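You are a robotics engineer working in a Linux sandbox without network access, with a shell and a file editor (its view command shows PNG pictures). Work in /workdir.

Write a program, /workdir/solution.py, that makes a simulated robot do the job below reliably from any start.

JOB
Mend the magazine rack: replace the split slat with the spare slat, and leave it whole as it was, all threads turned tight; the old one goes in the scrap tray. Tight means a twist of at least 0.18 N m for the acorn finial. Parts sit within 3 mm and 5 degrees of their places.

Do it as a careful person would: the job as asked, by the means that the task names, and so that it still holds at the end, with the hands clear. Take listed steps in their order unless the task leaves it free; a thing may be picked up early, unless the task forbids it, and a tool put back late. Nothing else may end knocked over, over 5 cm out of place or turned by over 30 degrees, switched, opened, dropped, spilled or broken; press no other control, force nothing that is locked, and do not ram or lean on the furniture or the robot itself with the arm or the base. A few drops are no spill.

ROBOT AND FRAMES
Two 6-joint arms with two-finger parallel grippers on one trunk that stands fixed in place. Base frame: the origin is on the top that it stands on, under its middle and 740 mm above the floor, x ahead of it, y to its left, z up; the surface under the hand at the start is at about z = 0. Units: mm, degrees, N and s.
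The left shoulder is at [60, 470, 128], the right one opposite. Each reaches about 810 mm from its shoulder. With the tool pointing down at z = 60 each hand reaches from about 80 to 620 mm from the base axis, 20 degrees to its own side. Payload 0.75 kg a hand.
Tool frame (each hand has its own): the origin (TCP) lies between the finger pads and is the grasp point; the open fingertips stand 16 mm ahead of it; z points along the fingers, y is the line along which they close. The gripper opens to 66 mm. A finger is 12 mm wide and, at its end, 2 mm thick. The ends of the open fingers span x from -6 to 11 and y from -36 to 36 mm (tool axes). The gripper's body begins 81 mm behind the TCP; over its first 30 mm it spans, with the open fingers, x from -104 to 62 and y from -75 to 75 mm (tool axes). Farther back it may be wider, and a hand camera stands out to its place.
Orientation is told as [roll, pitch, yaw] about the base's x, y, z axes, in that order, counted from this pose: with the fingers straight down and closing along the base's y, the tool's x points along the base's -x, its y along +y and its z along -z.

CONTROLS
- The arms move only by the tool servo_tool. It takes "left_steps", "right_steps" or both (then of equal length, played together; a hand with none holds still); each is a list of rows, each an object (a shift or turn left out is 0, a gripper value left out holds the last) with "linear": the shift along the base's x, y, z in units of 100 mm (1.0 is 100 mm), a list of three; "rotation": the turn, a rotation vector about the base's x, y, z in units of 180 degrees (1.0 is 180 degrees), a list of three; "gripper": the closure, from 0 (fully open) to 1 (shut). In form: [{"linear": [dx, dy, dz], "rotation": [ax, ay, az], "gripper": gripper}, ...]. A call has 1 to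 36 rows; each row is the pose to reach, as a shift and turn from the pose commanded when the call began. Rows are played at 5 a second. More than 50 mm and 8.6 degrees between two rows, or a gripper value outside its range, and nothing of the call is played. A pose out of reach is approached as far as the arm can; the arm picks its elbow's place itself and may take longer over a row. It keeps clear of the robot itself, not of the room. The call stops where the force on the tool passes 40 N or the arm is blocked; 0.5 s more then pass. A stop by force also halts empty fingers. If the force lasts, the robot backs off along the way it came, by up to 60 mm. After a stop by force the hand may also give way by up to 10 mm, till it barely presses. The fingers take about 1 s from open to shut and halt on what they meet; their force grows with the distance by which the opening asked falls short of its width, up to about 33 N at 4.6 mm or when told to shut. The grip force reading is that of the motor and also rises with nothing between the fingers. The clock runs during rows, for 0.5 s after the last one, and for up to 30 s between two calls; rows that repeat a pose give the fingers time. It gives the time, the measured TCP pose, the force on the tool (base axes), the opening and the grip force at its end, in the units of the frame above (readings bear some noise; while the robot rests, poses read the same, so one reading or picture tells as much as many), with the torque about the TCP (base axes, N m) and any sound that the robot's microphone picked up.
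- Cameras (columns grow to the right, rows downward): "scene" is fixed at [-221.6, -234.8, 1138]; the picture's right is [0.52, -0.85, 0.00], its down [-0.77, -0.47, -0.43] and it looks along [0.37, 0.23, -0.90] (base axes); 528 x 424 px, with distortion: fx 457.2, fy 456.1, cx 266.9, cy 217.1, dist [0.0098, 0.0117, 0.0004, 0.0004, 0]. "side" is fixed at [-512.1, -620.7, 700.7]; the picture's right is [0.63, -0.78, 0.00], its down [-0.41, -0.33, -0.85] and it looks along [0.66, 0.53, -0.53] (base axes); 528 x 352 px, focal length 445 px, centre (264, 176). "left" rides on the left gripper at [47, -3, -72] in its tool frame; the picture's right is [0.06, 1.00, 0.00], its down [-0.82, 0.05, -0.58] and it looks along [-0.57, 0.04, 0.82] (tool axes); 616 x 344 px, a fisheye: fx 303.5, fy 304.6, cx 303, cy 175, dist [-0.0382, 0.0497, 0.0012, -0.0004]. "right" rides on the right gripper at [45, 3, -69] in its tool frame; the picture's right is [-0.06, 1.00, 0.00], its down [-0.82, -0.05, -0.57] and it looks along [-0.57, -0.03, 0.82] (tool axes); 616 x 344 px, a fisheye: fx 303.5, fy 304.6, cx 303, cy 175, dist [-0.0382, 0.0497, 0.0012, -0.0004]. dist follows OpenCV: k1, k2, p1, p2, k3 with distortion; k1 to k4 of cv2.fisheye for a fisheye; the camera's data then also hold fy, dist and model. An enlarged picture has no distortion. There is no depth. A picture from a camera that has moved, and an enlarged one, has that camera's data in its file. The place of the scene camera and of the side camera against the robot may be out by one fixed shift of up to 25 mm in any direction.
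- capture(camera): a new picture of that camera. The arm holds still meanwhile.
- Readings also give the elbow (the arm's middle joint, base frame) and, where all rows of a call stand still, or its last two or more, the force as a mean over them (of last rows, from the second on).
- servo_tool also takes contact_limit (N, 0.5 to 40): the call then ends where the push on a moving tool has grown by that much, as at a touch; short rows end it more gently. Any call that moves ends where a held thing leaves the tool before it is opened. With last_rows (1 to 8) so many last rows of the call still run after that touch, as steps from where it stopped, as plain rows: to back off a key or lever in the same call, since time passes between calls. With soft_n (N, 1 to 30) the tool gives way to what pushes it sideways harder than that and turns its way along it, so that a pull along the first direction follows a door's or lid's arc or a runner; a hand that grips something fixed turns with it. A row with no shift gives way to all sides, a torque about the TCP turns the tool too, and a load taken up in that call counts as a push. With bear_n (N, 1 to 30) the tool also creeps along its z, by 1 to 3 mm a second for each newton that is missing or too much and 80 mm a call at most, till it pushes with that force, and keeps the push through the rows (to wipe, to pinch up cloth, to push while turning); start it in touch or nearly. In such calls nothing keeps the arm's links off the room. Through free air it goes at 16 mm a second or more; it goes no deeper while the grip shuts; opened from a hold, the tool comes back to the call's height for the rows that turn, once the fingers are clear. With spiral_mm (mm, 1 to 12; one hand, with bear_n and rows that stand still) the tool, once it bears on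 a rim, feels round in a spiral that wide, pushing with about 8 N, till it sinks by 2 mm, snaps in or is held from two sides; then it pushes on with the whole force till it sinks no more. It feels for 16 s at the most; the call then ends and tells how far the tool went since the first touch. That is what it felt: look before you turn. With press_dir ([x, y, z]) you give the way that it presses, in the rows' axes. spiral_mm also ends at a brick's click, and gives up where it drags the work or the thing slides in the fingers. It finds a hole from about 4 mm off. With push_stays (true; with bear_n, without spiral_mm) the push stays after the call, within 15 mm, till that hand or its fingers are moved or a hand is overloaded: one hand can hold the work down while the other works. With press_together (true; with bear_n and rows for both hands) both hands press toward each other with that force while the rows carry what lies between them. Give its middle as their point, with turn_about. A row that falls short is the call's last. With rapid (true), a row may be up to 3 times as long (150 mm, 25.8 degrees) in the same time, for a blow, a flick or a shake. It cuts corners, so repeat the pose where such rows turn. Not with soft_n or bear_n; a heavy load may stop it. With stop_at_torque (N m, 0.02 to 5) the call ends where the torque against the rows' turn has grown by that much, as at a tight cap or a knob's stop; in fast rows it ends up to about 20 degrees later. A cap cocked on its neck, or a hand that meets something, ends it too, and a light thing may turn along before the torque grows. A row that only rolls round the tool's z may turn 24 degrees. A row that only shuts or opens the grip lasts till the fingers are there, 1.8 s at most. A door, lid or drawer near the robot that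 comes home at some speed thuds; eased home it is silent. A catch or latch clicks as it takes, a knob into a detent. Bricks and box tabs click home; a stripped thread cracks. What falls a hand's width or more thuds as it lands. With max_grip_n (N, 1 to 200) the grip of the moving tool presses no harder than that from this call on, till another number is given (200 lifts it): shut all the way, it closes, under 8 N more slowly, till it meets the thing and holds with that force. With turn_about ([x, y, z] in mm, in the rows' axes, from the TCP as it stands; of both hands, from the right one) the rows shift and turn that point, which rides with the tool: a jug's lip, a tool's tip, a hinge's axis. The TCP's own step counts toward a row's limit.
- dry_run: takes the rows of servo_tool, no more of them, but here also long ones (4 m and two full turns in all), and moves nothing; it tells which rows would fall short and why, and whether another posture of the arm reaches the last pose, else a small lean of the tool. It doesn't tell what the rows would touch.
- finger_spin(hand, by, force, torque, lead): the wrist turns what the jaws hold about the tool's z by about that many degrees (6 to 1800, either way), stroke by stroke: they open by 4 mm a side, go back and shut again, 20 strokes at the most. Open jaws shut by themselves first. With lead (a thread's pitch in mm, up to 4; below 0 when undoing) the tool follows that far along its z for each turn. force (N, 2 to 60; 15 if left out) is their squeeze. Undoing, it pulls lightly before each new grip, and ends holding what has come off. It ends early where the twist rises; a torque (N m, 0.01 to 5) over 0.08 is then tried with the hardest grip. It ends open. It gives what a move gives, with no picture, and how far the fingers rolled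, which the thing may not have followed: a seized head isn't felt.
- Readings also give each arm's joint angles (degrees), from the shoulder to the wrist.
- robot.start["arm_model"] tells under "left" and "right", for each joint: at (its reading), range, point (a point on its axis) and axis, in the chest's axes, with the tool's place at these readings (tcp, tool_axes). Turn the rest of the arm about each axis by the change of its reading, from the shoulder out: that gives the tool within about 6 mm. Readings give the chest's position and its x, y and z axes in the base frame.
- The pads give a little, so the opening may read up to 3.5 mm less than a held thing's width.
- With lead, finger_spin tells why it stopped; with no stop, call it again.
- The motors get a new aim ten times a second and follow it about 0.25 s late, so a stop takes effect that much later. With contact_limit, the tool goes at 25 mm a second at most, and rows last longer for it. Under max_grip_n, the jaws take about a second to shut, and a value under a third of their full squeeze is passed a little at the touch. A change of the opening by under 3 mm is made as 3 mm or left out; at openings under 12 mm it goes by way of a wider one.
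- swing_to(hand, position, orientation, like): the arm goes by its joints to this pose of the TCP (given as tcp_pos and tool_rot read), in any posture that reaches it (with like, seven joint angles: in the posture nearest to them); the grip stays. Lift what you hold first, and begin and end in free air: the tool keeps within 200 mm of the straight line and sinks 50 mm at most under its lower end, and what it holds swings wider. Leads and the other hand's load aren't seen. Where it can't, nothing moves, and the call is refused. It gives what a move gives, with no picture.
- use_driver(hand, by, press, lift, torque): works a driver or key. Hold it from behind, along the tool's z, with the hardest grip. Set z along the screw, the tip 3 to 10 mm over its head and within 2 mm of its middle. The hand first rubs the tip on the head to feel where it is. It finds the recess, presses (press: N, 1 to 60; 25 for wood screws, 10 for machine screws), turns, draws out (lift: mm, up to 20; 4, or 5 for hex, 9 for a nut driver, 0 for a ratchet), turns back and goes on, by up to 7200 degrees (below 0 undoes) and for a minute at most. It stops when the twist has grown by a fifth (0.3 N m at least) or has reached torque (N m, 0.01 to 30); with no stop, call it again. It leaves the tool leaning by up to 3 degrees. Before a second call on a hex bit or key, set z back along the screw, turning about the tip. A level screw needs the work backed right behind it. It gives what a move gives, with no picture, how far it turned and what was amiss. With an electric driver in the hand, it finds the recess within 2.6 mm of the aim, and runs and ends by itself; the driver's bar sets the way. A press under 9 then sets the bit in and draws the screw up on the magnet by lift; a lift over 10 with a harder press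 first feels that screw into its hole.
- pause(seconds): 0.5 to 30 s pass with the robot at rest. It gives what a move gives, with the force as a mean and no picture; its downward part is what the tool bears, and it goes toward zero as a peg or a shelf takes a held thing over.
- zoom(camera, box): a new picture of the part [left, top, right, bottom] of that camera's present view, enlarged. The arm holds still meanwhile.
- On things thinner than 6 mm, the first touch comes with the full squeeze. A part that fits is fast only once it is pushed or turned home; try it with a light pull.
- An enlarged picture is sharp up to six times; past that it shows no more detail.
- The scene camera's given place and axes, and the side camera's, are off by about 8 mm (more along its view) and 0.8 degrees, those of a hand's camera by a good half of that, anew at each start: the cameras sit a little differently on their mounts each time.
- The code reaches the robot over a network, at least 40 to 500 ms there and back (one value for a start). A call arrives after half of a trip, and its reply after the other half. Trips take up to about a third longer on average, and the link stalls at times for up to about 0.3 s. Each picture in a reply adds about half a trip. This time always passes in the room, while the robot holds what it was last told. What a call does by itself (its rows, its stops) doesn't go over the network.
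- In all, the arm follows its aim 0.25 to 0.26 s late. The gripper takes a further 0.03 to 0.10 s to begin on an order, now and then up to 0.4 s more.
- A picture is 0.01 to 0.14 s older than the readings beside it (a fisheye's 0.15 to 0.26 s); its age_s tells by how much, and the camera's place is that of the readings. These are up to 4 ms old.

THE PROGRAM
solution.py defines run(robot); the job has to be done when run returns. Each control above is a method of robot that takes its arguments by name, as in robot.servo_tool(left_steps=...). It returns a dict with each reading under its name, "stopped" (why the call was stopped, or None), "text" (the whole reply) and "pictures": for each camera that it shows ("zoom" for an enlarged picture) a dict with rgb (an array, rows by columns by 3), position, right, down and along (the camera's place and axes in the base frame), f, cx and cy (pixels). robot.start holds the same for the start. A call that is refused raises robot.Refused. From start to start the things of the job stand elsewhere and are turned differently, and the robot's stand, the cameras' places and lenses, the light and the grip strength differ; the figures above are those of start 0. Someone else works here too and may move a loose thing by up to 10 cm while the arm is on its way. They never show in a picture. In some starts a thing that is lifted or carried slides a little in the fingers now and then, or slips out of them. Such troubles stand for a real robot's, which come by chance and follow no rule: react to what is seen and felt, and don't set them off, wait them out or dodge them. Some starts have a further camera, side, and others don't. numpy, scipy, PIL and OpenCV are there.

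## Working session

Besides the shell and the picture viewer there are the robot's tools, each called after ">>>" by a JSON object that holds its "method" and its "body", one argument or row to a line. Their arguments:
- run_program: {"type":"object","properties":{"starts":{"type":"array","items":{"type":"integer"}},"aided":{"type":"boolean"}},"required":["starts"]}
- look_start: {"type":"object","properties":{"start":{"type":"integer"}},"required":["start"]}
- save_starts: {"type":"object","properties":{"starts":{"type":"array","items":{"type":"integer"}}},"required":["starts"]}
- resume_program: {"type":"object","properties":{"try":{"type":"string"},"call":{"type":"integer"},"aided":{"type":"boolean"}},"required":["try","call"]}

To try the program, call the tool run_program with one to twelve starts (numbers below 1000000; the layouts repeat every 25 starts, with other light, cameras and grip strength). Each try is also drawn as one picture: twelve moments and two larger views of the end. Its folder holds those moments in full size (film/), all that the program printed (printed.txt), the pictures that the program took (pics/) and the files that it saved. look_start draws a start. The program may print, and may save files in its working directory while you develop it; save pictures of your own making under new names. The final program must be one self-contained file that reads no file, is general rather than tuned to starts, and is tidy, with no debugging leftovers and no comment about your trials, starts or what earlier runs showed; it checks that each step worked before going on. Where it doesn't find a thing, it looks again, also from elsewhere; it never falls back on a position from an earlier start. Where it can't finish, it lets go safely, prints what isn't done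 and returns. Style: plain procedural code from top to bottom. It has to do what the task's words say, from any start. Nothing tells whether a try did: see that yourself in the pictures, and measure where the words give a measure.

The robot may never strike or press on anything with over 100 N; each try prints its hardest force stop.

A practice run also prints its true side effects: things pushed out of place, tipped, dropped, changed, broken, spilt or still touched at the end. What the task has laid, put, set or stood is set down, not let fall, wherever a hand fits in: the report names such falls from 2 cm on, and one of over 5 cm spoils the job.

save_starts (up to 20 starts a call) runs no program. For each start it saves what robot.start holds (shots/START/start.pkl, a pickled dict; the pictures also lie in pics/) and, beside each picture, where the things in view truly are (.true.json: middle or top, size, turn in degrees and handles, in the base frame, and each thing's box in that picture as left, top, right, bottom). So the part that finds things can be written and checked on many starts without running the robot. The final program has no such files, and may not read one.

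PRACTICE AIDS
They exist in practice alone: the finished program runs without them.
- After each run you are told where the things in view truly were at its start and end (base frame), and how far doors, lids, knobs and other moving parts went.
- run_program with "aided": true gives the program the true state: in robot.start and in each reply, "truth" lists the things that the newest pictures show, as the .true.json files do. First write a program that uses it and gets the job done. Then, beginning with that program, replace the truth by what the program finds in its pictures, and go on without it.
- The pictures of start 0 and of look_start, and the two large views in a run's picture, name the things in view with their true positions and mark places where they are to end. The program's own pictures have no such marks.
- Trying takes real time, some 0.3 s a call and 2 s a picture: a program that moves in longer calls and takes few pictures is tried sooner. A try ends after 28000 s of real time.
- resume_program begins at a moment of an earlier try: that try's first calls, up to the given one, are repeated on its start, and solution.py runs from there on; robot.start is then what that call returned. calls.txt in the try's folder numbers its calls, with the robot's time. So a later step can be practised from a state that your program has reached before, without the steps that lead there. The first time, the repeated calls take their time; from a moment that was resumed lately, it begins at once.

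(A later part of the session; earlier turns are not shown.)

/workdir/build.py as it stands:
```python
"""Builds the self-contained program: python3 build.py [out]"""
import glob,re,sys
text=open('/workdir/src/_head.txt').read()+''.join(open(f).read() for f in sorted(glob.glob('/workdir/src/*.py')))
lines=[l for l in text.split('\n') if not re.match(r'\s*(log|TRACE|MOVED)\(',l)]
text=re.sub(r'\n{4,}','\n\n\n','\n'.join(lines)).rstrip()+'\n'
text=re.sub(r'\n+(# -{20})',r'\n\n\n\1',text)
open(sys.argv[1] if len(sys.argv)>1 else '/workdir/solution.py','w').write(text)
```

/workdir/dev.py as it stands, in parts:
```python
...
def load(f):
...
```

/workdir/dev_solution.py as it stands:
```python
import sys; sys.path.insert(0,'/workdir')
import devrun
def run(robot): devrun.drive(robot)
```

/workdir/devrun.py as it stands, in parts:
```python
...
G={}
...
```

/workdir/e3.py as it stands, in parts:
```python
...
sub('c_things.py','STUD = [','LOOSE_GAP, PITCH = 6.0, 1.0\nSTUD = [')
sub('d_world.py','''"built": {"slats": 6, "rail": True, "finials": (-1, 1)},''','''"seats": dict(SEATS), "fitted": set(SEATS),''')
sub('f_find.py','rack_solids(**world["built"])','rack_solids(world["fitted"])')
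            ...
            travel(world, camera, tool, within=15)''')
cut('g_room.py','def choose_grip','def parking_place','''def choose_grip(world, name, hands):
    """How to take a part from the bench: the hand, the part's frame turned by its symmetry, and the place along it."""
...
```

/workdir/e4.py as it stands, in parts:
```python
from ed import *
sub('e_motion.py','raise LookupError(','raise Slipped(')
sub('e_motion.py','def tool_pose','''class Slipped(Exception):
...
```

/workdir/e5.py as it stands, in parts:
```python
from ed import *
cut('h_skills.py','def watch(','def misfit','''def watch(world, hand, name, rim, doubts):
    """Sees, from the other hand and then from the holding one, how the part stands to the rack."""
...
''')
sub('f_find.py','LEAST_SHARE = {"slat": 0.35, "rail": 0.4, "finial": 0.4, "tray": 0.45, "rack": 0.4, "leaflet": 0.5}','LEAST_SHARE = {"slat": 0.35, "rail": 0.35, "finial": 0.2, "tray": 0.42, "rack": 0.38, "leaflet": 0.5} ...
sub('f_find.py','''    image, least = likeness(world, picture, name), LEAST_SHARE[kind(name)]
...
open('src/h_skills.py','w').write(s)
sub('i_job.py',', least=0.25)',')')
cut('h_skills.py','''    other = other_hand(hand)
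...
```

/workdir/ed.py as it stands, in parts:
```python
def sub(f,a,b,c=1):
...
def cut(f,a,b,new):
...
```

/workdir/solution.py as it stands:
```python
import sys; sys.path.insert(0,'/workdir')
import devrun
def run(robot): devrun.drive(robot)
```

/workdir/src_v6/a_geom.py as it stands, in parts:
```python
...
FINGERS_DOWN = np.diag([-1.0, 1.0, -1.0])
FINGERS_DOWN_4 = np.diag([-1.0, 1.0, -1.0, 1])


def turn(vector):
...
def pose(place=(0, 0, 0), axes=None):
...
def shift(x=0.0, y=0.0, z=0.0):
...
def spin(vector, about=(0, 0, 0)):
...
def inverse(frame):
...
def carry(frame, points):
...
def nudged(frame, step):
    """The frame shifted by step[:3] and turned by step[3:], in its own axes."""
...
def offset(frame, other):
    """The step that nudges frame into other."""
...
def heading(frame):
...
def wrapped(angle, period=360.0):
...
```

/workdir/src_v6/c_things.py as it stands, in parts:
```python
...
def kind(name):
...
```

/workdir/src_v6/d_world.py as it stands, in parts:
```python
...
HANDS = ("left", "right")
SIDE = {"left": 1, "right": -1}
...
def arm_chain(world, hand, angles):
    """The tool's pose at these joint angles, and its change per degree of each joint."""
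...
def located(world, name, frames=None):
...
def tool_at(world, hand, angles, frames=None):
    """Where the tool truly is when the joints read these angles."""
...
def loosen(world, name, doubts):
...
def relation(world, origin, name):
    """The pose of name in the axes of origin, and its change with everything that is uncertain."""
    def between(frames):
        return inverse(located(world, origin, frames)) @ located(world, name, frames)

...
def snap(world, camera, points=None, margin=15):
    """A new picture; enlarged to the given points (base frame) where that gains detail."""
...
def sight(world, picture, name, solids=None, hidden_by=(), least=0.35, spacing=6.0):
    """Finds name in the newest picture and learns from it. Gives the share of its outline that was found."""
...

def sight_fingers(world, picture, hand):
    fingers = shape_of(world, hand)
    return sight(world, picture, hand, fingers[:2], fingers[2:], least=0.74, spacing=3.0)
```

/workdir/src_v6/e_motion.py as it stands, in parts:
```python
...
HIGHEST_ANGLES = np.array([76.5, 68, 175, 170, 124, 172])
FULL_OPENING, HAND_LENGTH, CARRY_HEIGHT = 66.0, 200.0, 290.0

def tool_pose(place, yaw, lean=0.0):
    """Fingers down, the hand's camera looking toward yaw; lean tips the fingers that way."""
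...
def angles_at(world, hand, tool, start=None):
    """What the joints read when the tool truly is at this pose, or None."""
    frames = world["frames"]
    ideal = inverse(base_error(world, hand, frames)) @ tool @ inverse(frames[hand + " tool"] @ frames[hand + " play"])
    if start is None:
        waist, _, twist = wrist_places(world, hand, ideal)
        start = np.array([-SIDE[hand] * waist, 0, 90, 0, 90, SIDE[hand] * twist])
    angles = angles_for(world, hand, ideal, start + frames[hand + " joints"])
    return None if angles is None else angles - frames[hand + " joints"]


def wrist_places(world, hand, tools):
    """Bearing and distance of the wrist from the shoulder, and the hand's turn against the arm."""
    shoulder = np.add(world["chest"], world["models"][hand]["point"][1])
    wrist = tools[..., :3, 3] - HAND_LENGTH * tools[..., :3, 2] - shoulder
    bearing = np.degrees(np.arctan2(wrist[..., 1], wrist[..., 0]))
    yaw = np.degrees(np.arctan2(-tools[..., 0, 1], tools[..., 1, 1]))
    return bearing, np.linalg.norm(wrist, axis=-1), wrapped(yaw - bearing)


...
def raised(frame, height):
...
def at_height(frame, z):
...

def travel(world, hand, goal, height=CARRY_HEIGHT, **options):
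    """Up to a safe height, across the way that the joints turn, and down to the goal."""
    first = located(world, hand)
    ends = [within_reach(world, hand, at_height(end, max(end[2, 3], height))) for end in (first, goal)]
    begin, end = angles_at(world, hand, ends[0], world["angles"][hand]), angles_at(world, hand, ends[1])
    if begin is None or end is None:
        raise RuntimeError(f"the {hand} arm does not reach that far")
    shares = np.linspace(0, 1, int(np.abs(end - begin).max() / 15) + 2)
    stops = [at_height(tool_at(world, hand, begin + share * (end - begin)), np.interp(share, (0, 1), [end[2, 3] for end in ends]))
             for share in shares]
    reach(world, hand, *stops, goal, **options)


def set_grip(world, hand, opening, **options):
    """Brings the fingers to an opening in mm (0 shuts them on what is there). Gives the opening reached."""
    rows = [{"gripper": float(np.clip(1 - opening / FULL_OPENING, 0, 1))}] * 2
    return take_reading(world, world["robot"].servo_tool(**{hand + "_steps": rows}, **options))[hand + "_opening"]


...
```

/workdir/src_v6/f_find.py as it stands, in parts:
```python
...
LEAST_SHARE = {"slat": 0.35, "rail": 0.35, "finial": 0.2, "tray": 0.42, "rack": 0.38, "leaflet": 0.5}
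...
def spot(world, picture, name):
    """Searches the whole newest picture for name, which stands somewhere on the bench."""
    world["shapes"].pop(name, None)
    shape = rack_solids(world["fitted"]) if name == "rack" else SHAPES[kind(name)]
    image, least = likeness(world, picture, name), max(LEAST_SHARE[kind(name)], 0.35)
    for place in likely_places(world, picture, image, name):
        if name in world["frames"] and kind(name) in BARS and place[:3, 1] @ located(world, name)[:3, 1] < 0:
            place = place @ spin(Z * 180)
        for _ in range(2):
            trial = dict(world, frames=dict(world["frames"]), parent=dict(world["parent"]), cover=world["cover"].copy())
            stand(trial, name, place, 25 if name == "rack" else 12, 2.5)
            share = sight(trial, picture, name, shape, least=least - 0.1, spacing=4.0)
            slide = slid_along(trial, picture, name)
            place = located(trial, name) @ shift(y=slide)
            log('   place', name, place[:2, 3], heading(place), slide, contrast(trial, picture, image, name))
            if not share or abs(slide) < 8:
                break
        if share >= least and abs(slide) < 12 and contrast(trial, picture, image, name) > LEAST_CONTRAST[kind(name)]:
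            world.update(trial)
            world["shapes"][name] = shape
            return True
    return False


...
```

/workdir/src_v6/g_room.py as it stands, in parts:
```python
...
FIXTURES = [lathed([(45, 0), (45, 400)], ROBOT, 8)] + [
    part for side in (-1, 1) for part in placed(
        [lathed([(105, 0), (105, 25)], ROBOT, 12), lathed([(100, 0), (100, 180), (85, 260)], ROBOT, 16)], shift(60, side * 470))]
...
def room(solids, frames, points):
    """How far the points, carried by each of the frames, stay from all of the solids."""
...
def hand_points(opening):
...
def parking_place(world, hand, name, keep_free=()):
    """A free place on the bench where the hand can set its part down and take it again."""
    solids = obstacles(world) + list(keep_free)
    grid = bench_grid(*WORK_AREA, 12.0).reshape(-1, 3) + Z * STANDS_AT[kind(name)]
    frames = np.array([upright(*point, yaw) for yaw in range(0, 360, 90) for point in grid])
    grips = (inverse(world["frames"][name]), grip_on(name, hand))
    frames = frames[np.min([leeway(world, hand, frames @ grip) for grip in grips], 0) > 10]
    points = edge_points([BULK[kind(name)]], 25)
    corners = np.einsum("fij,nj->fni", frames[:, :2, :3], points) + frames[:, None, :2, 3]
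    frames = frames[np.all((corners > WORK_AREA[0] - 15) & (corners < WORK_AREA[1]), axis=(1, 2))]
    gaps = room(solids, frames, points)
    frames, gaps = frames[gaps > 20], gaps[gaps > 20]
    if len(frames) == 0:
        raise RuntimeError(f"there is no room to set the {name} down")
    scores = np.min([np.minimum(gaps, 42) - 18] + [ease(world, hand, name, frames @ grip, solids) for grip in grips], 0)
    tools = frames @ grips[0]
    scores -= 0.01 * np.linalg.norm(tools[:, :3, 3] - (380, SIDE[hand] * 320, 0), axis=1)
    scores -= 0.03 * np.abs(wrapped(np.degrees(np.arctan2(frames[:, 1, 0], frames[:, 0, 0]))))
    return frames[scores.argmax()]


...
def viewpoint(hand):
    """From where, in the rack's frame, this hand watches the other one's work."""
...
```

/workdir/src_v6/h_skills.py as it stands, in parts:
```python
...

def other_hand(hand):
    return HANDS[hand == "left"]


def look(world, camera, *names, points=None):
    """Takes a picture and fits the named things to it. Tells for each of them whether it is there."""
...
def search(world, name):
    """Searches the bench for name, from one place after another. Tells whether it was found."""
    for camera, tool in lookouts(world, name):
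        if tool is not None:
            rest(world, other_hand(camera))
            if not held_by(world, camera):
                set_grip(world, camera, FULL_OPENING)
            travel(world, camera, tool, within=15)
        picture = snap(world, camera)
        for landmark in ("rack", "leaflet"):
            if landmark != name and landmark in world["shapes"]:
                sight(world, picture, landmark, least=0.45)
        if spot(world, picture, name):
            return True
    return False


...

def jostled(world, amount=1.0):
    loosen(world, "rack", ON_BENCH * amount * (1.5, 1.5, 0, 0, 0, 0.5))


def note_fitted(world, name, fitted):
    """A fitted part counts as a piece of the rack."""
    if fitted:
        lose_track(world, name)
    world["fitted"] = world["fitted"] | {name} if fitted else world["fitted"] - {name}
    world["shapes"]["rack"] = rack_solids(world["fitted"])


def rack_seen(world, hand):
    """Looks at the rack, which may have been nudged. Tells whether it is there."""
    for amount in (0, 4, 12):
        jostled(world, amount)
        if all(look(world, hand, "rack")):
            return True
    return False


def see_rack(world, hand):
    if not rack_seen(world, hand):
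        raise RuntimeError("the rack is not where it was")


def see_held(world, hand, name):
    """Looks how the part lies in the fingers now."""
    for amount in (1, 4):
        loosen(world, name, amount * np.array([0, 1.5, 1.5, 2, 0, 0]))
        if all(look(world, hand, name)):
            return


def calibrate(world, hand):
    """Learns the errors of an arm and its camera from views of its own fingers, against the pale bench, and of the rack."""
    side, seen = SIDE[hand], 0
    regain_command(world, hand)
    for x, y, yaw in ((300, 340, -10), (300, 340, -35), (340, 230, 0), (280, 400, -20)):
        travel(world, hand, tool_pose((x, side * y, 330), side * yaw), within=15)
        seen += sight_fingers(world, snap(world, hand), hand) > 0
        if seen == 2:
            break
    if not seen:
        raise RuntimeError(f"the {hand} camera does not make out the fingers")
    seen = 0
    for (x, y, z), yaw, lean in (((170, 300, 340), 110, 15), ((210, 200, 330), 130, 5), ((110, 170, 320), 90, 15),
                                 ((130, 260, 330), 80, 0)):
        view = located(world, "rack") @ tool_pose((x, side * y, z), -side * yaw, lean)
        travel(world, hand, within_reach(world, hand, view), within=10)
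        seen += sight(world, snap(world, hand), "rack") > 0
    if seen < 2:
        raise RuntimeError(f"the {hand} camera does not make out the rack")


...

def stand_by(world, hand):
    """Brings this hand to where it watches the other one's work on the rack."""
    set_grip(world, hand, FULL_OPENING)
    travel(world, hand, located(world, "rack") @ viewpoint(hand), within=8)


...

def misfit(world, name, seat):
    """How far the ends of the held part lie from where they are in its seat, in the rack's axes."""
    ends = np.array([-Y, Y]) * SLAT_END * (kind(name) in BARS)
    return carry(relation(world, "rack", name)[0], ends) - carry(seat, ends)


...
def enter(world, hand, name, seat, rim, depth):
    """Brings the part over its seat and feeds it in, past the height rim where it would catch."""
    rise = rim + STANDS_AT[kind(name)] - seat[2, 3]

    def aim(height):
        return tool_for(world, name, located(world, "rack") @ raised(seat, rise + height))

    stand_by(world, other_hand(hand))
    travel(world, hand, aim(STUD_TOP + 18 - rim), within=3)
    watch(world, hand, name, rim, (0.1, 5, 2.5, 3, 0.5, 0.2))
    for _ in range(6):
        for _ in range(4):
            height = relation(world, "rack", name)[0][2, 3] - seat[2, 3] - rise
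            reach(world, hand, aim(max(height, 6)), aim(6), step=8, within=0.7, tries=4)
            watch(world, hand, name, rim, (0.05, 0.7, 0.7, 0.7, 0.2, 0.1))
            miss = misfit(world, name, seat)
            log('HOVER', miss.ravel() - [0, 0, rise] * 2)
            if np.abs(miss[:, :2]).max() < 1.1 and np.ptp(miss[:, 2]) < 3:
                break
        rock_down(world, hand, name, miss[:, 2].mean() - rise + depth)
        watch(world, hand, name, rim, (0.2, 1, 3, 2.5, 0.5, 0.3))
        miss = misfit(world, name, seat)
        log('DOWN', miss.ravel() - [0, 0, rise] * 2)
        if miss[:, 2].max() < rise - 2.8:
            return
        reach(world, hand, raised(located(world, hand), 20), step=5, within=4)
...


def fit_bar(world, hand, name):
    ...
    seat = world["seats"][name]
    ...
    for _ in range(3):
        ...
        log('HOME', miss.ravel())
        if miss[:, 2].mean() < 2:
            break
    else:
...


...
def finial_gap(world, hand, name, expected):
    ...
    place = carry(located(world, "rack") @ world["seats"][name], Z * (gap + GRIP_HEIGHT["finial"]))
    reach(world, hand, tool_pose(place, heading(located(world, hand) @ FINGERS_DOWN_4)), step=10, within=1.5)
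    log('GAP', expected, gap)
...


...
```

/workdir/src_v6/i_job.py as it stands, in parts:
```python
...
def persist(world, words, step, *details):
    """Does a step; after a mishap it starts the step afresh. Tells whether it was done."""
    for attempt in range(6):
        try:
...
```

View /workdir/v/m.png

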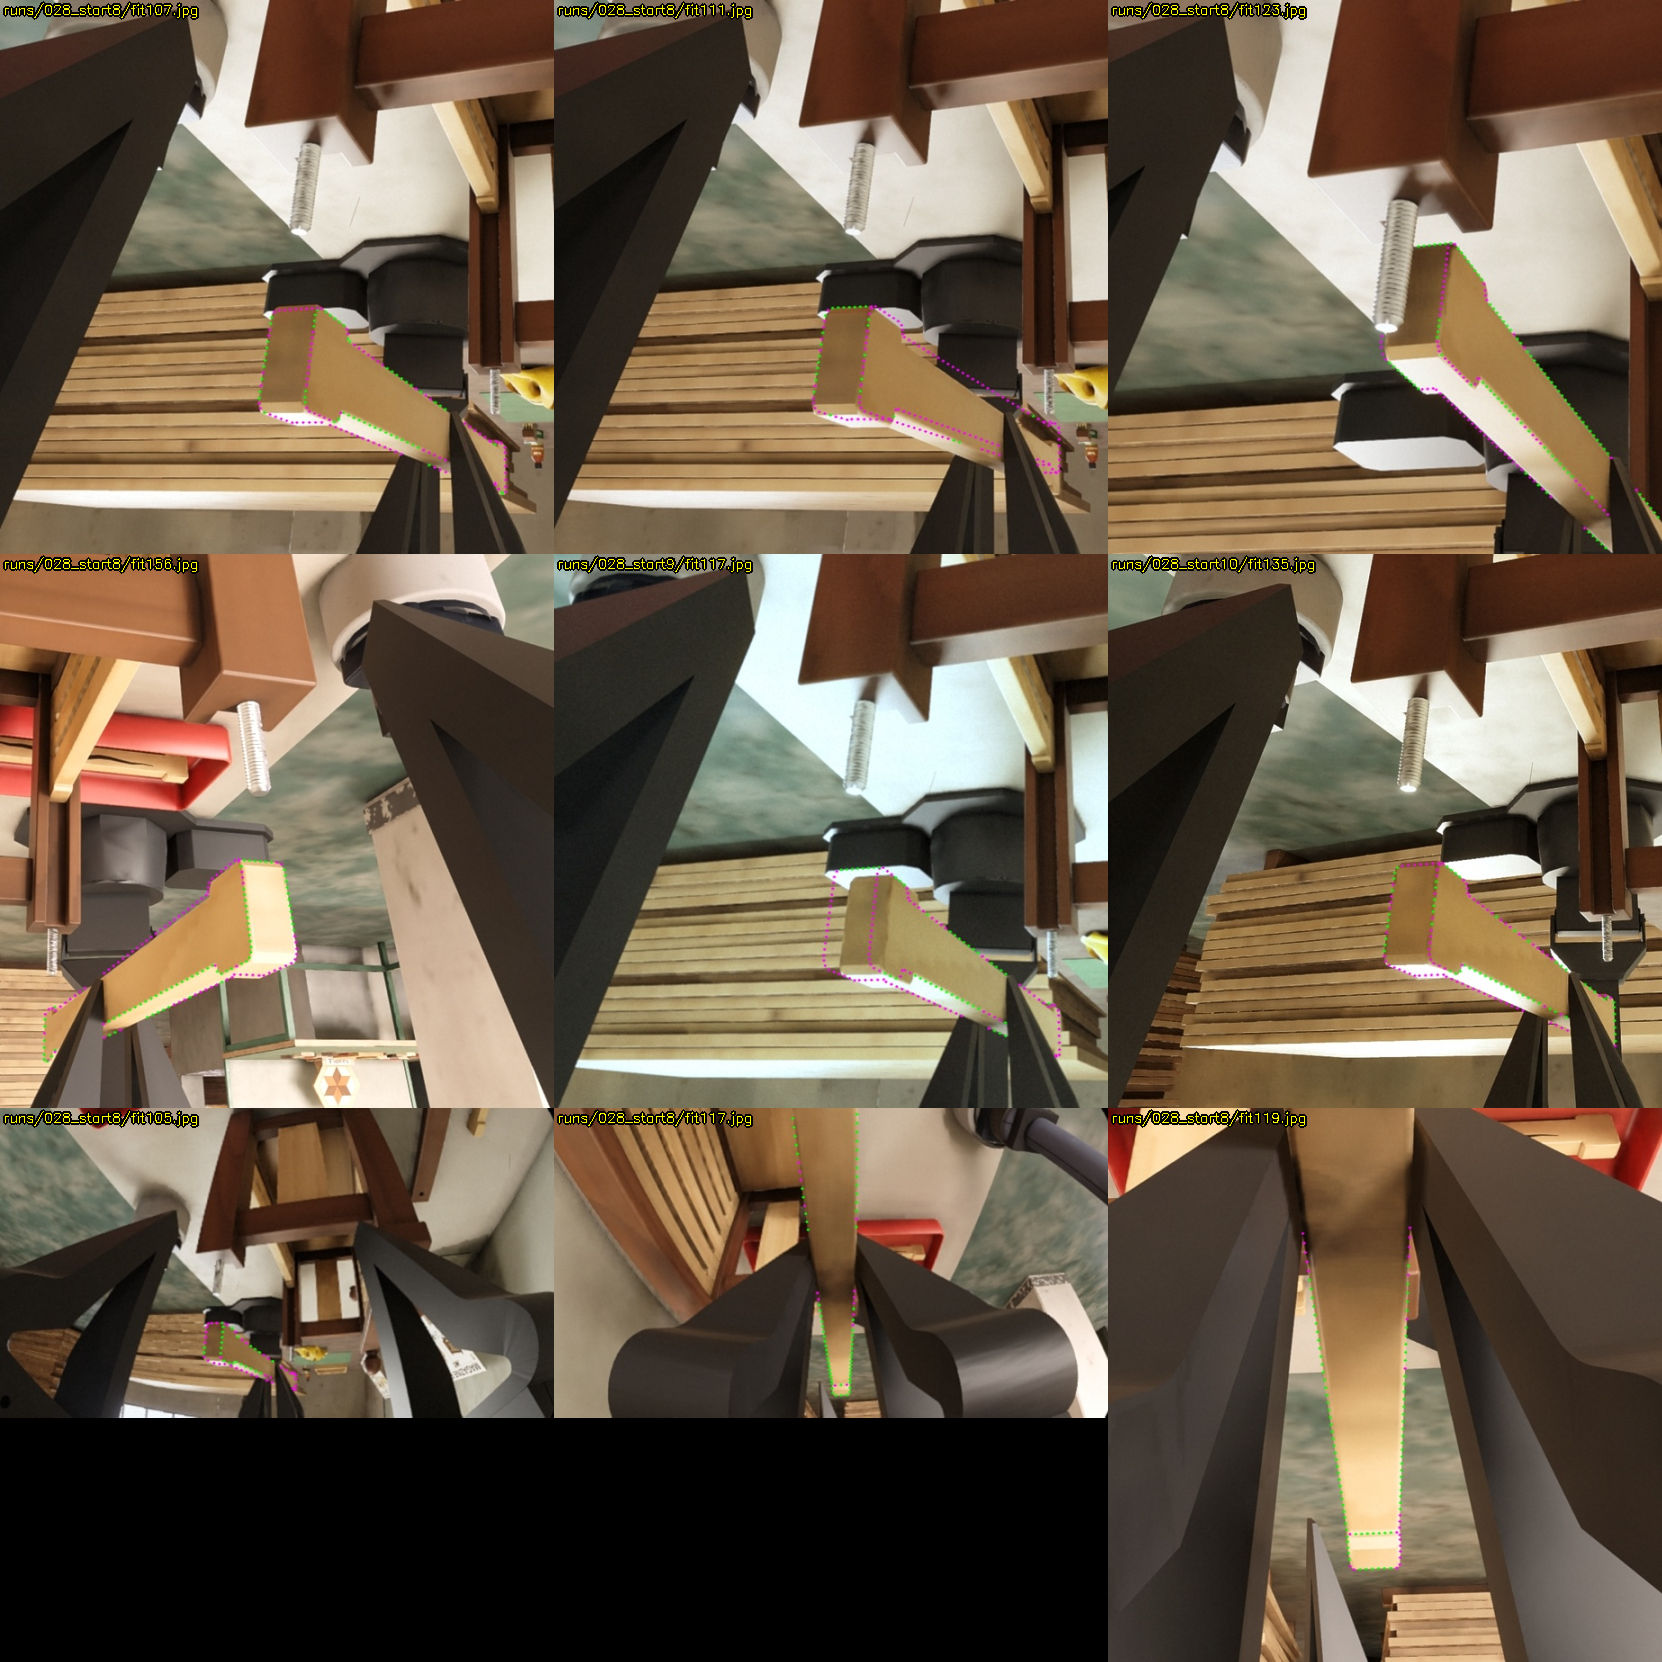

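```bash
cd /workdir && cat > /tmp/p1.py <<'E'
import sys; sys.path.insert(0,'/workdir')
from ed import *
# ---- motion
sub('e_motion.py','waist, _, twist = wrist_places(world, hand, ideal)','waist, _, twist, _ = wrist_places(world, hand, ideal)')
cut('e_motion.py','def wrist_places','def between','''def tool_yaw(tools):
    return np.degrees(np.arctan2(-tools[..., 0, 1], tools[..., 1, 1]))


def wrist_places(world, hand, tools):
    """Bearing and distance of the wrist from the shoulder, the hand's turn against the arm, and the wrist's bend."""
    shoulder = np.add(world["chest"], world["models"][hand]["point"][1])
    wrist = tools[..., :3, 3] - HAND_LENGTH * tools[..., :3, 2] - shoulder
    bearing, distance = np.arctan2(wrist[..., 1], wrist[..., 0]), np.linalg.norm(wrist, axis=-1)
    slope = np.arcsin(wrist[..., 2] / distance) - np.arccos(np.minimum(distance / ARM_LENGTH, 1))
    forearm = np.stack([np.cos(slope) * np.cos(bearing), np.cos(slope) * np.sin(bearing), np.sin(slope)], -1)
    bend = np.arccos(np.clip(np.sum(forearm * tools[..., :3, 2], -1), -1, 1))
    return np.degrees(bearing), distance, wrapped(tool_yaw(tools) - np.degrees(bearing)), np.degrees(bend)


def leeway(world, hand, tools):
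    """About how far the poses lie within the arm's reach, in mm."""
    bearing, distance, twist, bend = wrist_places(world, hand, tools)
    return np.min([np.radians(75 - np.abs(bearing)) * distance, 596 - distance, distance - 170, 4 * (160 - np.abs(twist)),
                   5 * (121 - bend)], 0)


def within_reach(world, hand, tool):
    """The nearest pose at the same height that the arm reaches well."""
    for _ in range(200):
        bearing, distance, _, bend = wrist_places(world, hand, tool)
        if abs(bearing) > 75:
            tool = shift(2) @ tool
        elif distance > (560 if bend > 121 else 597):
            tool = pose(-2 * turn(Z * bearing) @ X) @ tool
        elif bend > 121:
            tool = spin(-turn(Z * bearing) @ Y, tool[:3, 3]) @ tool
        else:
            break
    return tool


''')
sub('e_motion.py','FULL_OPENING, HAND_LENGTH, CARRY_HEIGHT = 66.0, 200.0, 290.0','FULL_OPENING, HAND_LENGTH, ARM_LENGTH, CARRY_HEIGHT = 66.0, 200.0, 602.0, 290.0')
cut('e_motion.py','def travel','def set_grip','''def overhead(world, hand, tool):
    """A pose in line with this one that is clear of all that stands on the bench; well clear, if the arm reaches."""
    for z in np.linspace(max(tool[2, 3], CARRY_HEIGHT + 30), CARRY_HEIGHT, 7):
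        _, distance, _, bend = wrist_places(world, hand, at_height(tool, z))
        if distance < 590 and bend < 119:
            break
    return within_reach(world, hand, at_height(tool, z))


def travel(world, hand, goal, **options):
    """Up, across the way that the joints turn but with the hand's lean kept, and down to the goal."""
    ends = [overhead(world, hand, end) for end in (located(world, hand), goal)]
    begin, end = angles_at(world, hand, ends[0], world["angles"][hand]), angles_at(world, hand, ends[1])
    if begin is None or end is None:
        raise RuntimeError(f"the {hand} arm does not reach that far")
    leans, stops = [spin(-Z * tool_yaw(tool)) @ tool for tool in ends], []
    for share in np.linspace(0, 1, int(np.abs(end - begin).max() / 15) + 2):
        swung, leaning = tool_at(world, hand, begin + share * (end - begin)), between(*leans, share)
        tool = pose(carry(swung, -Z * HAND_LENGTH), turn(Z * tool_yaw(swung)) @ leaning[:3, :3]) @ shift(z=HAND_LENGTH)
        stops.append(overhead(world, hand, at_height(tool, leaning[2, 3])))
    reach(world, hand, *stops, goal, **options)


''')
sub('h_skills.py','heading(located(world, hand) @ FINGERS_DOWN_4)','tool_yaw(located(world, hand))')
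sub('a_geom.py','FINGERS_DOWN_4 = np.diag([-1.0, 1.0, -1.0, 1])\n','')
sub('g_room.py','''    scores -= 0.03 * np.abs(wrapped(np.degrees(np.arctan2(frames[:, 1, 0], frames[:, 0, 0]))))
''','''    scores -= 0.03 * np.abs(np.degrees(np.arctan2(frames[:, 1, 0], frames[:, 0, 0])))
    scores -= 0.01 * np.abs(wrist_places(world, hand, tools)[2] - wrist_places(world, hand, located(world, hand))[2])
''')
sub('h_skills.py','travel(world, camera, tool, within=15)','travel(world, camera, within_reach(world, camera, tool), within=15)')
# ---- sight with retries
sub('d_world.py','def sight_fingers','''def copied(world):
    return dict(world, frames=dict(world["frames"]), parent=dict(world["parent"]), cover=world["cover"].copy())


def sight_anew(world, picture, name, doubts, least):
    """Like sight; if name shows poorly, it may have moved by several times the doubts, and the best fit counts."""
    trials = []
    for amount in (0, 4, 12):
        trial = copied(world)
        loosen(trial, name, np.minimum(amount * np.array(doubts), (25, 25, 12, 10, 3, 6)))
        trials.append((sight(trial, picture, name, least=least) * (1 - 0.01 * amount), trial))
        if trials[-1][0] > least + 0.12:
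            break
    share, trial = max(trials, key=lambda entry: entry[0])
    if share:
        world.update(trial)
    return share > 0


def sight_fingers''')
sub('f_find.py','trial = dict(world, frames=dict(world["frames"]), parent=dict(world["parent"]), cover=world["cover"].copy())','trial = copied(world)')
cut('h_skills.py','def jostled','def note_fitted','''def jostled(world, amount=1.0):
    loosen(world, "rack", amount * JOSTLE)


''')
sub('h_skills.py','''

def other_hand''','''JOSTLE = np.array([1.5, 1.5, 0, 0, 0, 0.5])


def other_hand''')
cut('h_skills.py','def rack_seen','def see_rack','''def rack_seen(world, hand):
    """Looks at the rack, which may have been nudged. Tells whether it is there."""
    return sight_anew(world, snap(world, hand), "rack", JOSTLE, 0.3)


''')
cut('h_skills.py','def see_held','def calibrate','''def see_held(world, hand, name):
    """Looks how the part lies in the fingers now."""
    doubts = (0, 1.5, 1.5, 2, 0, 0)
    loosen(world, name, doubts)
    sight_anew(world, snap(world, hand), name, doubts, LEAST_SHARE[kind(name)])


''')
cut('h_skills.py','def stand_by','def misfit','''def stand_by(world, hand, rise=0.0):
    """Brings this hand to where it watches the other one's work on the rack."""
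    view = raised(located(world, "rack") @ viewpoint(hand), rise)
    miss = offset(view, located(world, hand))
    if np.abs(miss).max() > 70 or np.abs(miss[3:]).max() > 10:
        set_grip(world, hand, FULL_OPENING)
        travel(world, hand, view, within=8)
    elif np.linalg.norm(miss[:3]) > 15:
        reach(world, hand, view, within=8)
    see_rack(world, hand)


def watch(world, hand, name, rim, doubts, rise=0.0):
    """Sees, from the other hand and then from the holding one, how the part stands to the rack."""
    viewer, bar = other_hand(hand), kind(name) in BARS
    y = SIDE[viewer] * 120 if bar else world["seats"][name][1, 3]
    heights = (rim - 20, relation(world, "rack", name)[0][2, 3] + (25 if bar else 45))
    near = carry(located(world, "rack"), [(x, y + dy, z) for x in (-20, 20) for dy in (-30, 30) for z in heights])
    jostled(world, 0.7)
    loosen(world, name, doubts)
    for more in (0, 25, 50):
        stand_by(world, viewer, rise + more)
        picture = snap(world, viewer, near)
        if sight(world, picture, "rack", least=0.25) and sight_anew(world, picture, name, doubts, 0.23 if bar else 0.15):
            break
    else:
        raise RuntimeError(f"the {name} cannot be made out over the rack")
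    look(world, hand, "rack", name)
    if bar:
        look(world, hand, "rack", name, points=near)


''')
sub('h_skills.py','''    stand_by(world, other_hand(hand))
    travel(world, hand, aim(STUD_TOP + 18 - rim), within=3)
    watch(world, hand, name, rim, (0.1, 5, 2.5, 3, 0.5, 0.2))
''','''    stand_by(world, other_hand(hand), STUD_TOP + 12 - rim)
    travel(world, hand, aim(STUD_TOP + 18 - rim), within=3)
    watch(world, hand, name, rim, (0.1, 5, 2.5, 3, 0.5, 0.2), STUD_TOP + 12 - rim)
''')
sub('h_skills.py','''        if miss[:, 2].mean() < 2:
            break''','''        if miss[:, 2].mean() < 2 and np.abs(miss).max() < 5:
            break''')
sub('i_job.py','''        stand_by(world, hand)
        see_rack(world, hand)
''','''        stand_by(world, hand)
''')
sub('i_job.py','for attempt in range(6)','for attempt in range(8)')
E
python3 /tmp/p1.py && grep -h HOME runs/028_start{2,8,9,11,12,13,14,15,18,19}/log.txt runs/025_start*/log.txt | tr -d '[]' | awk '{m=0;for(i=2;i<=7;i++){a=$i<0?-$i:$i;if(a>m)m=a};print m}' | sort -n | tail -5
cat > t28.py <<'E'
import pickle,numpy as np,sys,os,types
sys.path.insert(0,'/workdir'); os.chdir('/tmp')
import devrun; G=devrun.G; globals().update(G)
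w=pickle.load(open('/workdir/runs/028_start16/step09.pkl','rb'))
rng=np.random.default_rng(0)
G['play']=lambda *a,**k: None
out=[];bad=0;n=0;err=[]
cap=[]
def reach(world,hand,*stops,**o):
    cap[:]=stops
    r=G['move'](world,hand,*stops)
    if r: raise RuntimeError(r)
G['reach']=reach;G['MOVED']=lambda *a:None
while n<400:
    hand=HANDS[rng.integers(2)]
    ts=[tool_pose((rng.uniform(20,520),rng.uniform(-480,480),rng.choice([20,100,250])),rng.uniform(-180,180),15) for _ in range(2)]
    if min(min(leeway(w,hand,t),leeway(w,hand,at_height(t,290))) for t in ts)<-10: continue
    if room(FIXTURES,np.array(ts),hand_points(30)).min()<0: continue
    a=angles_at(w,hand,ts[0])
    if a is None: continue
    n+=1
    err.append(wrist_places(w,hand,ts[0])[3]-abs(a[4]))
    w['angles'][hand]=a; w['command'][hand]=arm_chain(w,hand,a)[0]
    try: G['travel'](w,hand,ts[1])
    except RuntimeError as e: bad+=1; print(e,hand,[ (t[:3,3].round(),np.array(wrist_places(w,hand,t)).round()) for t in ts]); continue
    part=inverse(tool_pose((0,0,0),0,15))
    P=[s@part for s in cap[:-1]]
    out.append((max(np.degrees(np.arccos(np.clip(p[2,2],-1,1))) for p in P),min(p[2,3] for p in P),np.linalg.norm(cap[0][:2,3]-ts[0][:2,3]),np.linalg.norm(cap[-2][:2,3]-ts[1][:2,3])))
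print(bad,n,np.percentile(out,[0,25,50,90,99,100],axis=0),np.percentile(err,[0,50,100]))
E
python3 t28.py
```

```text
5.31
5.83
6.3
7.04
8.9
out of reach right [(array([ 222., -264.,  250.]), array([  58.,  437., -144.,  105.])), (array([  80., -187.,  100.]), array([ 76., 334., 102.,  67.]))]
out of reach right [(array([182., -10., 100.]), array([ 69., 484.,  70.,  69.])), (array([165., -19., 100.]), array([ 76., 444.,   9.,  55.]))]
2 400 [[  0.   290.     0.     0.  ]
 [  0.   295.     0.     0.  ]
 [  0.   320.     0.     0.  ]
 [  0.   320.     0.01   0.01]
 [  0.01 320.    10.    10.01]
 [  1.   320.    12.    12.  ]] [-1.31  1.45  4.46]
```

```bash
cd /workdir && for f in runs/028_start{2,8,9,11,12,13,14,15,18,19}/log.txt runs/025_start*/log.txt; do grep -n HOME $f | tr -d '[]' | awk -v f=$f '{m=0;for(i=2;i<=7;i++){a=$i<0?-$i:$i;if(a>m)m=a};if(m>3)print f,$0}'; done
```

```text
runs/028_start9/log.txt 652:HOME -0.52  1.99  4.38 -1.97  1.99  4.07
runs/028_start12/log.txt 497:HOME -0.47  0.21  8.9  -0.98  0.06  0.  
runs/028_start15/log.txt 335:HOME -1.62  1.2  -0.23 -3.06  1.19 -0.28
runs/028_start15/log.txt 585:HOME -0.7   1.63  6.3  -1.48  1.54 -0.81
runs/028_start18/log.txt 418:HOME -0.71  0.98  5.83 -0.85  0.91 -0.21
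runs/025_start0/log.txt 544:HOME -0.56  0.97  5.26 -0.99  0.91 -0.67
runs/025_start4/log.txt 483:HOME -0.57 -0.08  5.31 -0.71 -0.15 -0.82
runs/025_start4/log.txt 565:HOME -0.79  1.22  7.04 -1.23  1.11 -0.37
runs/025_start6/log.txt 500:HOME  0.04  1.41  3.88 -0.87  1.39  0.68
```

```bash
cd /workdir && sed -n 485,512p runs/028_start12/log.txt | cut -c1-200; echo; sed -n 576,598p runs/028_start15/log.txt | cut -c1-200; echo; sed -n 494,512p runs/025_start6/log.txt | cut -c1-200
```

```text
  see 218 right camera f1300 rack share 0.55 n 185 step [-0.01 -0.6  -0.57 -0.02 -0.09 -0.04] sur 2.1 sd [0.19 0.3  0.25 0.08 0.06 0.06] 
  see 219 right camera f1300 number 5 slat share 0.46 n 53 step [-0.55  0.94 -0.86 -0.09  0.48  0.07] sur 1.7 sd [0.38 0.81 0.41 0.22 0.34 0.21] 
  see 220 left camera f303 rack share 0.59 n 68 step [-0.52 -0.23  0.11 -0.04  0.03 -0.02] sur 1.1 sd [0.28 0.58 0.22 0.1  0.09 0.12] 
  see 221 left camera f303 number 5 slat share 0.76 n 56 step [-0.01  0.04  1.08 -0.24 -0.16 -0.05] sur 1.0 sd [0.14 1.27 0.51 0.42 0.92 0.08] 
  see 222 left camera f1497 rack share 0.63 n 107 step [ 0.03 -0.65  0.09  0.02 -0.03  0.01] sur 1.3 sd [0.29 0.34 0.2  0.08 0.07 0.11] 
  see 223 left camera f1497 number 5 slat share 0.63 n 63 step [ 0.23 -0.84  0.74 -0.08 -0.07  0.1 ] sur 1.5 sd [0.11 0.89 0.27 0.24 0.75 0.04] 
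DOWN [ -0.38   0.9   -3.31  -1.46   0.42 -19.04]
mv 729 l [202.5  -0.3 159.7] err [-0.9  0.3  5. ] [-0.3  0.   0.3] dq [ 0.1 -0.4 -0.3  0.1  0.4  0.3] F [-1.5, 2.7, 9.9] o 10.8  
  see 224 right camera f303 rack share 0.55 n 256 step [-0.17  0.34  0.38  0.04  0.05  0.13] sur 1.0 sd [0.23 0.31 0.25 0.06 0.07 0.08] 
  see 225 right camera f303 number 5 slat share 0.60 n 8 step [-0.16  0.01  1.58 -1.21 -0.01 -0.07] sur 1.2 sd [0.55 1.24 1.24 1.04 0.6  0.32] 
  see 226 left camera f303 rack share 0.66 n 56 step [-0.31 -0.13  0.17 -0.02 -0.01  0.01] sur 0.8 sd [0.27 0.64 0.27 0.1  0.09 0.13] 
  see 227 left camera f303 number 5 slat share 0.84 n 60 step [-0.04  0.05  0.39 -0.92 -0.15  0.09] sur 0.8 sd [0.16 1.51 0.53 0.48 1.02 0.08] 
HOME [-0.47  0.21  8.9  -0.98  0.06  0.  ]
mv 731 l [202.3  -0.3 158.4] err [-0.6 -0.1  2.3] [-0.1  0.   0.2] dq [ 0.1 -0.1 -0.3  0.   0.3  0.2] F [-4.5, 13.0, -1.1] o 10.8  
  see 228 right camera f303 rack share 0.55 n 252 step [-0.11  0.06  0.22  0.03  0.03 -0.01] sur 0.6 sd [0.23 0.31 0.25 0.06 0.07 0.08] 
  see 229 right camera f303 number 5 slat share 0.67 n 9 step [ 0.02 -0.   -0.2   0.11  0.02  0.01] sur 0.1 sd [0.56 1.59 1.31 1.15 0.77 0.33] 
  see 230 left camera f303 rack share 0.70 n 62 step [ 0.09 -0.11  0.24 -0.01 -0.03  0.03] sur 0.7 sd [0.26 0.65 0.27 0.11 0.09 0.13] 
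  see 231 left camera f303 number 5 slat share 0.83 n 59 step [-0.06  0.14  0.29 -0.31 -0.17 -0.03] sur 0.5 sd [0.17 1.76 0.55 0.5  1.12 0.08] 
HOME [-0.26  0.08 -0.3  -0.79  0.08 -0.47]
mv 732 l [201.8  -0.5 160.5] err [-0.1 -0.   0. ] [ 0. -0.  0.] dq [ 0. -0.  0. -0. -0.  0.] F [-3.8, 11.0, -1.8] o 10.8  
mv 736 l [202.8  -0.8 215.2] err [-0.3  0.8 -1.2] [ 0.2 -0.1  0.1] dq [ 0.1 -0.1  0.4 -0.2 -0.1  0.2] F [-4.7, 13.1, -5.8] o 34.7  
  see 232 left camera f303 rack share 0.69 n 200 step [-0.23  0.87  0.19  0.05 -0.06  0.22] sur 1.0 sd [0.22 0.53 0.22 0.1  0.08 0.08] 
SAVED step12 clock 735.5
   at call 464
=== STEP 13 fit the number 6 slat call 464 clock 735.5
mv 743 l [358.5 431.1 110.4] err [ 0.8 -0.6  0.9] [-0.1 -0.2 -0.1] dq [ 0.  -0.1 -0.   0.2 -0.2 -0.2] F [-0.5, 1.3, 4.8] o 34.7  
  see 233 left camera f303 number 6 slat share 0.55 n 36 step [-0.37 -3.31  0.14 -0.02 -0.02 -0.09] sur 0.6 sd [0.2  2.73 0.7  0.2  0.24 0.22] 
   there number 6 slat 4.0

  see 295 left camera f303 number 5 slat share 0.66 n 46 step [-0.   -0.13  0.56 -1.1  -0.04  0.03] sur 1.2 sd [0.15 1.27 0.62 0.46 0.92 0.1 ] 
  see 296 left camera f1250 rack share 0.61 n 85 step [ 0.04 -0.27 -0.13  0.06 -0.03  0.01] sur 1.0 sd [0.31 0.36 0.2  0.09 0.08 0.11] 
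  see 297 left camera f1250 number 5 slat share 0.69 n 129 step [ 0.04 -0.34  1.12 -0.47 -0.37  0.23] sur 2.0 sd [0.05 0.95 0.35 0.24 0.15 0.04] 
DOWN [-0.8   2.25 -4.43 -1.44  2.2  -9.57]
mv 758 l [199.  -19.5 162.5] err [-0.5 -0.5  4.5] [-0.3  0.   0.2] dq [ 0.1 -0.3 -0.4  0.   0.3  0.3] F [0.0, 0.1, 10.2] o 10.9  
  see 298 right camera f303 rack share 0.50 n 216 step [ 0.21 -1.75  0.17  0.01  0.05  0.07] sur 1.3 sd [0.25 0.33 0.26 0.06 0.08 0.09] 
  see 299 right camera f303 number 5 slat share 0.64 n 8 step [-0.1   0.02  1.04 -0.92 -0.01 -0.07] sur 0.8 sd [0.56 1.27 1.34 1.08 0.61 0.32] 
  see 300 left camera f303 rack share 0.50 n 52 step [ 0.27 -0.39  0.34 -0.04 -0.03  0.04] sur 1.1 sd [0.31 0.67 0.26 0.11 0.09 0.14] 
  see 301 left camera f303 number 5 slat share 0.78 n 55 step [-0.04  0.19 -0.05 -0.65 -0.11  0.09] sur 0.6 sd [0.16 1.52 0.66 0.43 1.01 0.1 ] 
HOME [-0.7   1.63  6.3  -1.48  1.54 -0.81]
mv 760 l [199.6 -21.7 161.8] err [-0.6 -0.3  2.7] [-0.4  0.1  0.2] dq [ 0.  -0.3 -0.1  0.2  0.   0.2] F [-4.8, 15.1, 0.0] o 10.9  
  see 302 right camera f303 rack share 0.49 n 212 step [ 0.37 -1.56  0.11  0.01  0.04  0.06] sur 1.2 sd [0.25 0.33 0.25 0.06 0.07 0.09] 
  see 303 right camera f303 number 5 slat share 0.68 n 9 step [ 0.09 -0.   -0.93  0.46  0.04  0.03] sur 0.6 sd [0.54 1.6  1.42 1.22 0.76 0.34] 
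  see 304 left camera f303 rack share 0.52 n 52 step [ 0.29 -0.41  0.38 -0.05 -0.02  0.04] sur 1.3 sd [0.3  0.69 0.26 0.11 0.09 0.14] 
  see 305 left camera f303 number 5 slat share 0.78 n 56 step [ 0.01  0.18  0.68 -0.97 -0.13  0.07] sur 0.9 sd [0.18 1.76 0.65 0.44 1.11 0.09] 
HOME [-0.68  1.58 -0.05 -1.5   1.57 -1.36]
mv 762 l [199.  -21.9 164.2] err [ 0. -0.  0.] [ 0.2  0.1 -0. ] dq [-0.   0.2 -0.3  0.   0.3 -0. ] F [-3.4, 12.3, -1.8] o 10.9  
mv 764 l [199.1 -22.1 218.9] err [ 0.1 -0.4 -0.7] [0.  0.  0.1] dq [ 0.   0.1  0.1 -0.  -0.1  0.1] F [-3.2, 14.3, -5.6] o 34.8  
  see 306 left camera f303 rack share 0.60 n 207 step [-0.56  0.94  0.02  0.06 -0.06  0.28] sur 1.1 sd [0.23 0.49 0.21 0.11 0.07 0.09] 
SAVED step12 clock 764.5
   at call 512
=== STEP 13 fit the number 6 slat call 512 clock 764.5
mv 773 l [360.9 443.7 110.4] err [ 1.9 -0.7  2.6] [-0.  -0.3  0.5] dq [ 0.2 -0.  -0.5 -0.2  0.2  0.9] F [0.0, 0.2, 4.0] o 34.8  

DOWN [ -0.74   1.23  -3.2   -0.81   0.83 -17.7 ]
mv 849 l [203.3   1.4 159.9] err [-0.5  0.4  3.4] [-0.   0.2  0.2] dq [-0.  -0.2 -0.3  0.2  0.6  0.2] F [0.0, 2.4, 10.4] o 10.9  
  see 234 right camera f303 rack share 0.50 n 225 step [-0.13 -0.84  0.   -0.01  0.05  0.09] sur 0.8 sd [0.24 0.32 0.25 0.06 0.07 0.09] 
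  see 235 right camera f303 number 5 slat share 0.62 n 9 step [-0.08  0.    0.64 -0.49  0.01 -0.03] sur 0.5 sd [0.54 1.21 1.32 1.12 0.58 0.32] 
  see 236 left camera f303 rack share 0.49 n 77 step [-0.38 -0.18  0.38 -0.02  0.03  0.04] sur 1.2 sd [0.21 0.63 0.26 0.1  0.09 0.11] 
  see 237 left camera f303 number 5 slat share 0.63 n 45 step [-0.26  0.2   1.3  -0.57 -0.78  0.2 ] sur 1.7 sd [0.17 1.51 0.75 0.47 1.   0.1 ] 
HOME [ 0.04  1.41  3.88 -0.87  1.39  0.68]
mv 852 l [203.4   0.4 158.5] err [-0.4  1.2  2.6] [-0.4  0.1  0.2] dq [-0.1 -0.6  0.4  0.2 -0.2  0.1] F [-3.7, 13.3, 2.5] o 10.9  
  see 238 right camera f303 rack share 0.50 n 227 step [ 0.05 -0.49 -0.04 -0.01  0.05  0.02] sur 0.7 sd [0.24 0.32 0.25 0.06 0.07 0.09] 
  see 239 right camera f303 number 5 slat share 0.56 n 9 step [ 0.06 -0.   -0.63  0.33  0.04  0.02] sur 0.4 sd [0.54 1.57 1.37 1.19 0.75 0.34] 
  see 240 left camera f303 rack share 0.54 n 73 step [-0.25 -0.15  0.13 -0.02  0.05  0.01] sur 0.6 sd [0.25 0.64 0.27 0.1  0.09 0.12] 
  see 241 left camera f303 number 5 slat share 0.64 n 45 step [-0.13  0.37  1.27 -0.05 -0.46  0.03] sur 1.1 sd [0.18 1.77 0.74 0.47 1.1  0.1 ] 
HOME [ 0.02  1.96  0.2  -0.82  1.95  0.43]
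mv 854 l [203.    1.6 161. ] err [ 0.2 -0.4  0.1] [ 0.1 -0.1  0. ] dq [ 0.   0.1 -0.2 -0.1  0.2  0.1] F [-0.6, 0.1, 6.0] o 10.9  
mv 858 l [204.1   0.7 216.1] err [ 0.4  0.4 -1.5] [ 0.1 -0.1  0.3] dq [ 0.  -0.   0.4 -0.2 -0.3  0.3] F [-3.5, 10.3, -5.6] o 34.8  
  see 242 left camera f303 rack share 0.59 n 203 step [ 0.16  0.74  0.1   0.05 -0.07  0.02] sur 0.8 sd [0.23 0.53 0.23 0.11 0.07 0.08] 
SAVED step12 clock 857.9
   at call 457
=== STEP 13 handle ('number 6 slat',) call 457 clock 857.9
```

```bash
cd /workdir && cp dev_solution.py solution.py && python3 build.py /tmp/s.py && python3 lint.py /tmp/s.py; cat summ.py
```

```text
unused local block ys
unused local block zs
unused local lathed angles
unused local fit stage
unused local fit own
unused local finger_solids opening
unused local edge_points spacing
unused local in_the_way name
unused local in_the_way back
unused local play first
unused local against_bench world
unused local against_bench points
unused local likely_places world
unused local likely_places picture
unused local likely_places image
unused local likely_places score
unused local obstacles without
unused local choose_grip yaws
unused local parking_place grid
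unused local working_leeway world
unused local working_leeway racks
unused local home_places world
unused local look picture
unused local blemishes zs
unused local watch y
unused local watch heights
unused local put_rack_back gap
unused local look_in_seat points
undefined set()
unused {'run', 'side'}
long lines []
import json,pickle,sys,glob
import numpy as np
for s in range(40):
    d=pickle.load(open(f'shots/{s}/start.pkl','rb'))
    T={}
    th=json.load(open(f'shots/{s}/pics/000_scene.true.json'))['things']
    print('==',s,list(d['pictures']),d['left_tcp_pos'],d['right_tcp_pos'],d['chest position'], d['pictures']['scene']['position'])
    for t in th:
        if t['name'] in('ash slat','scrap'):continue
        print('   ',t['name'],t.get('centre'),t['size'],t['yaw'],t.get('tilt'))
    print('    nslats',sum(t['name']=='ash slat' for t in th))
```

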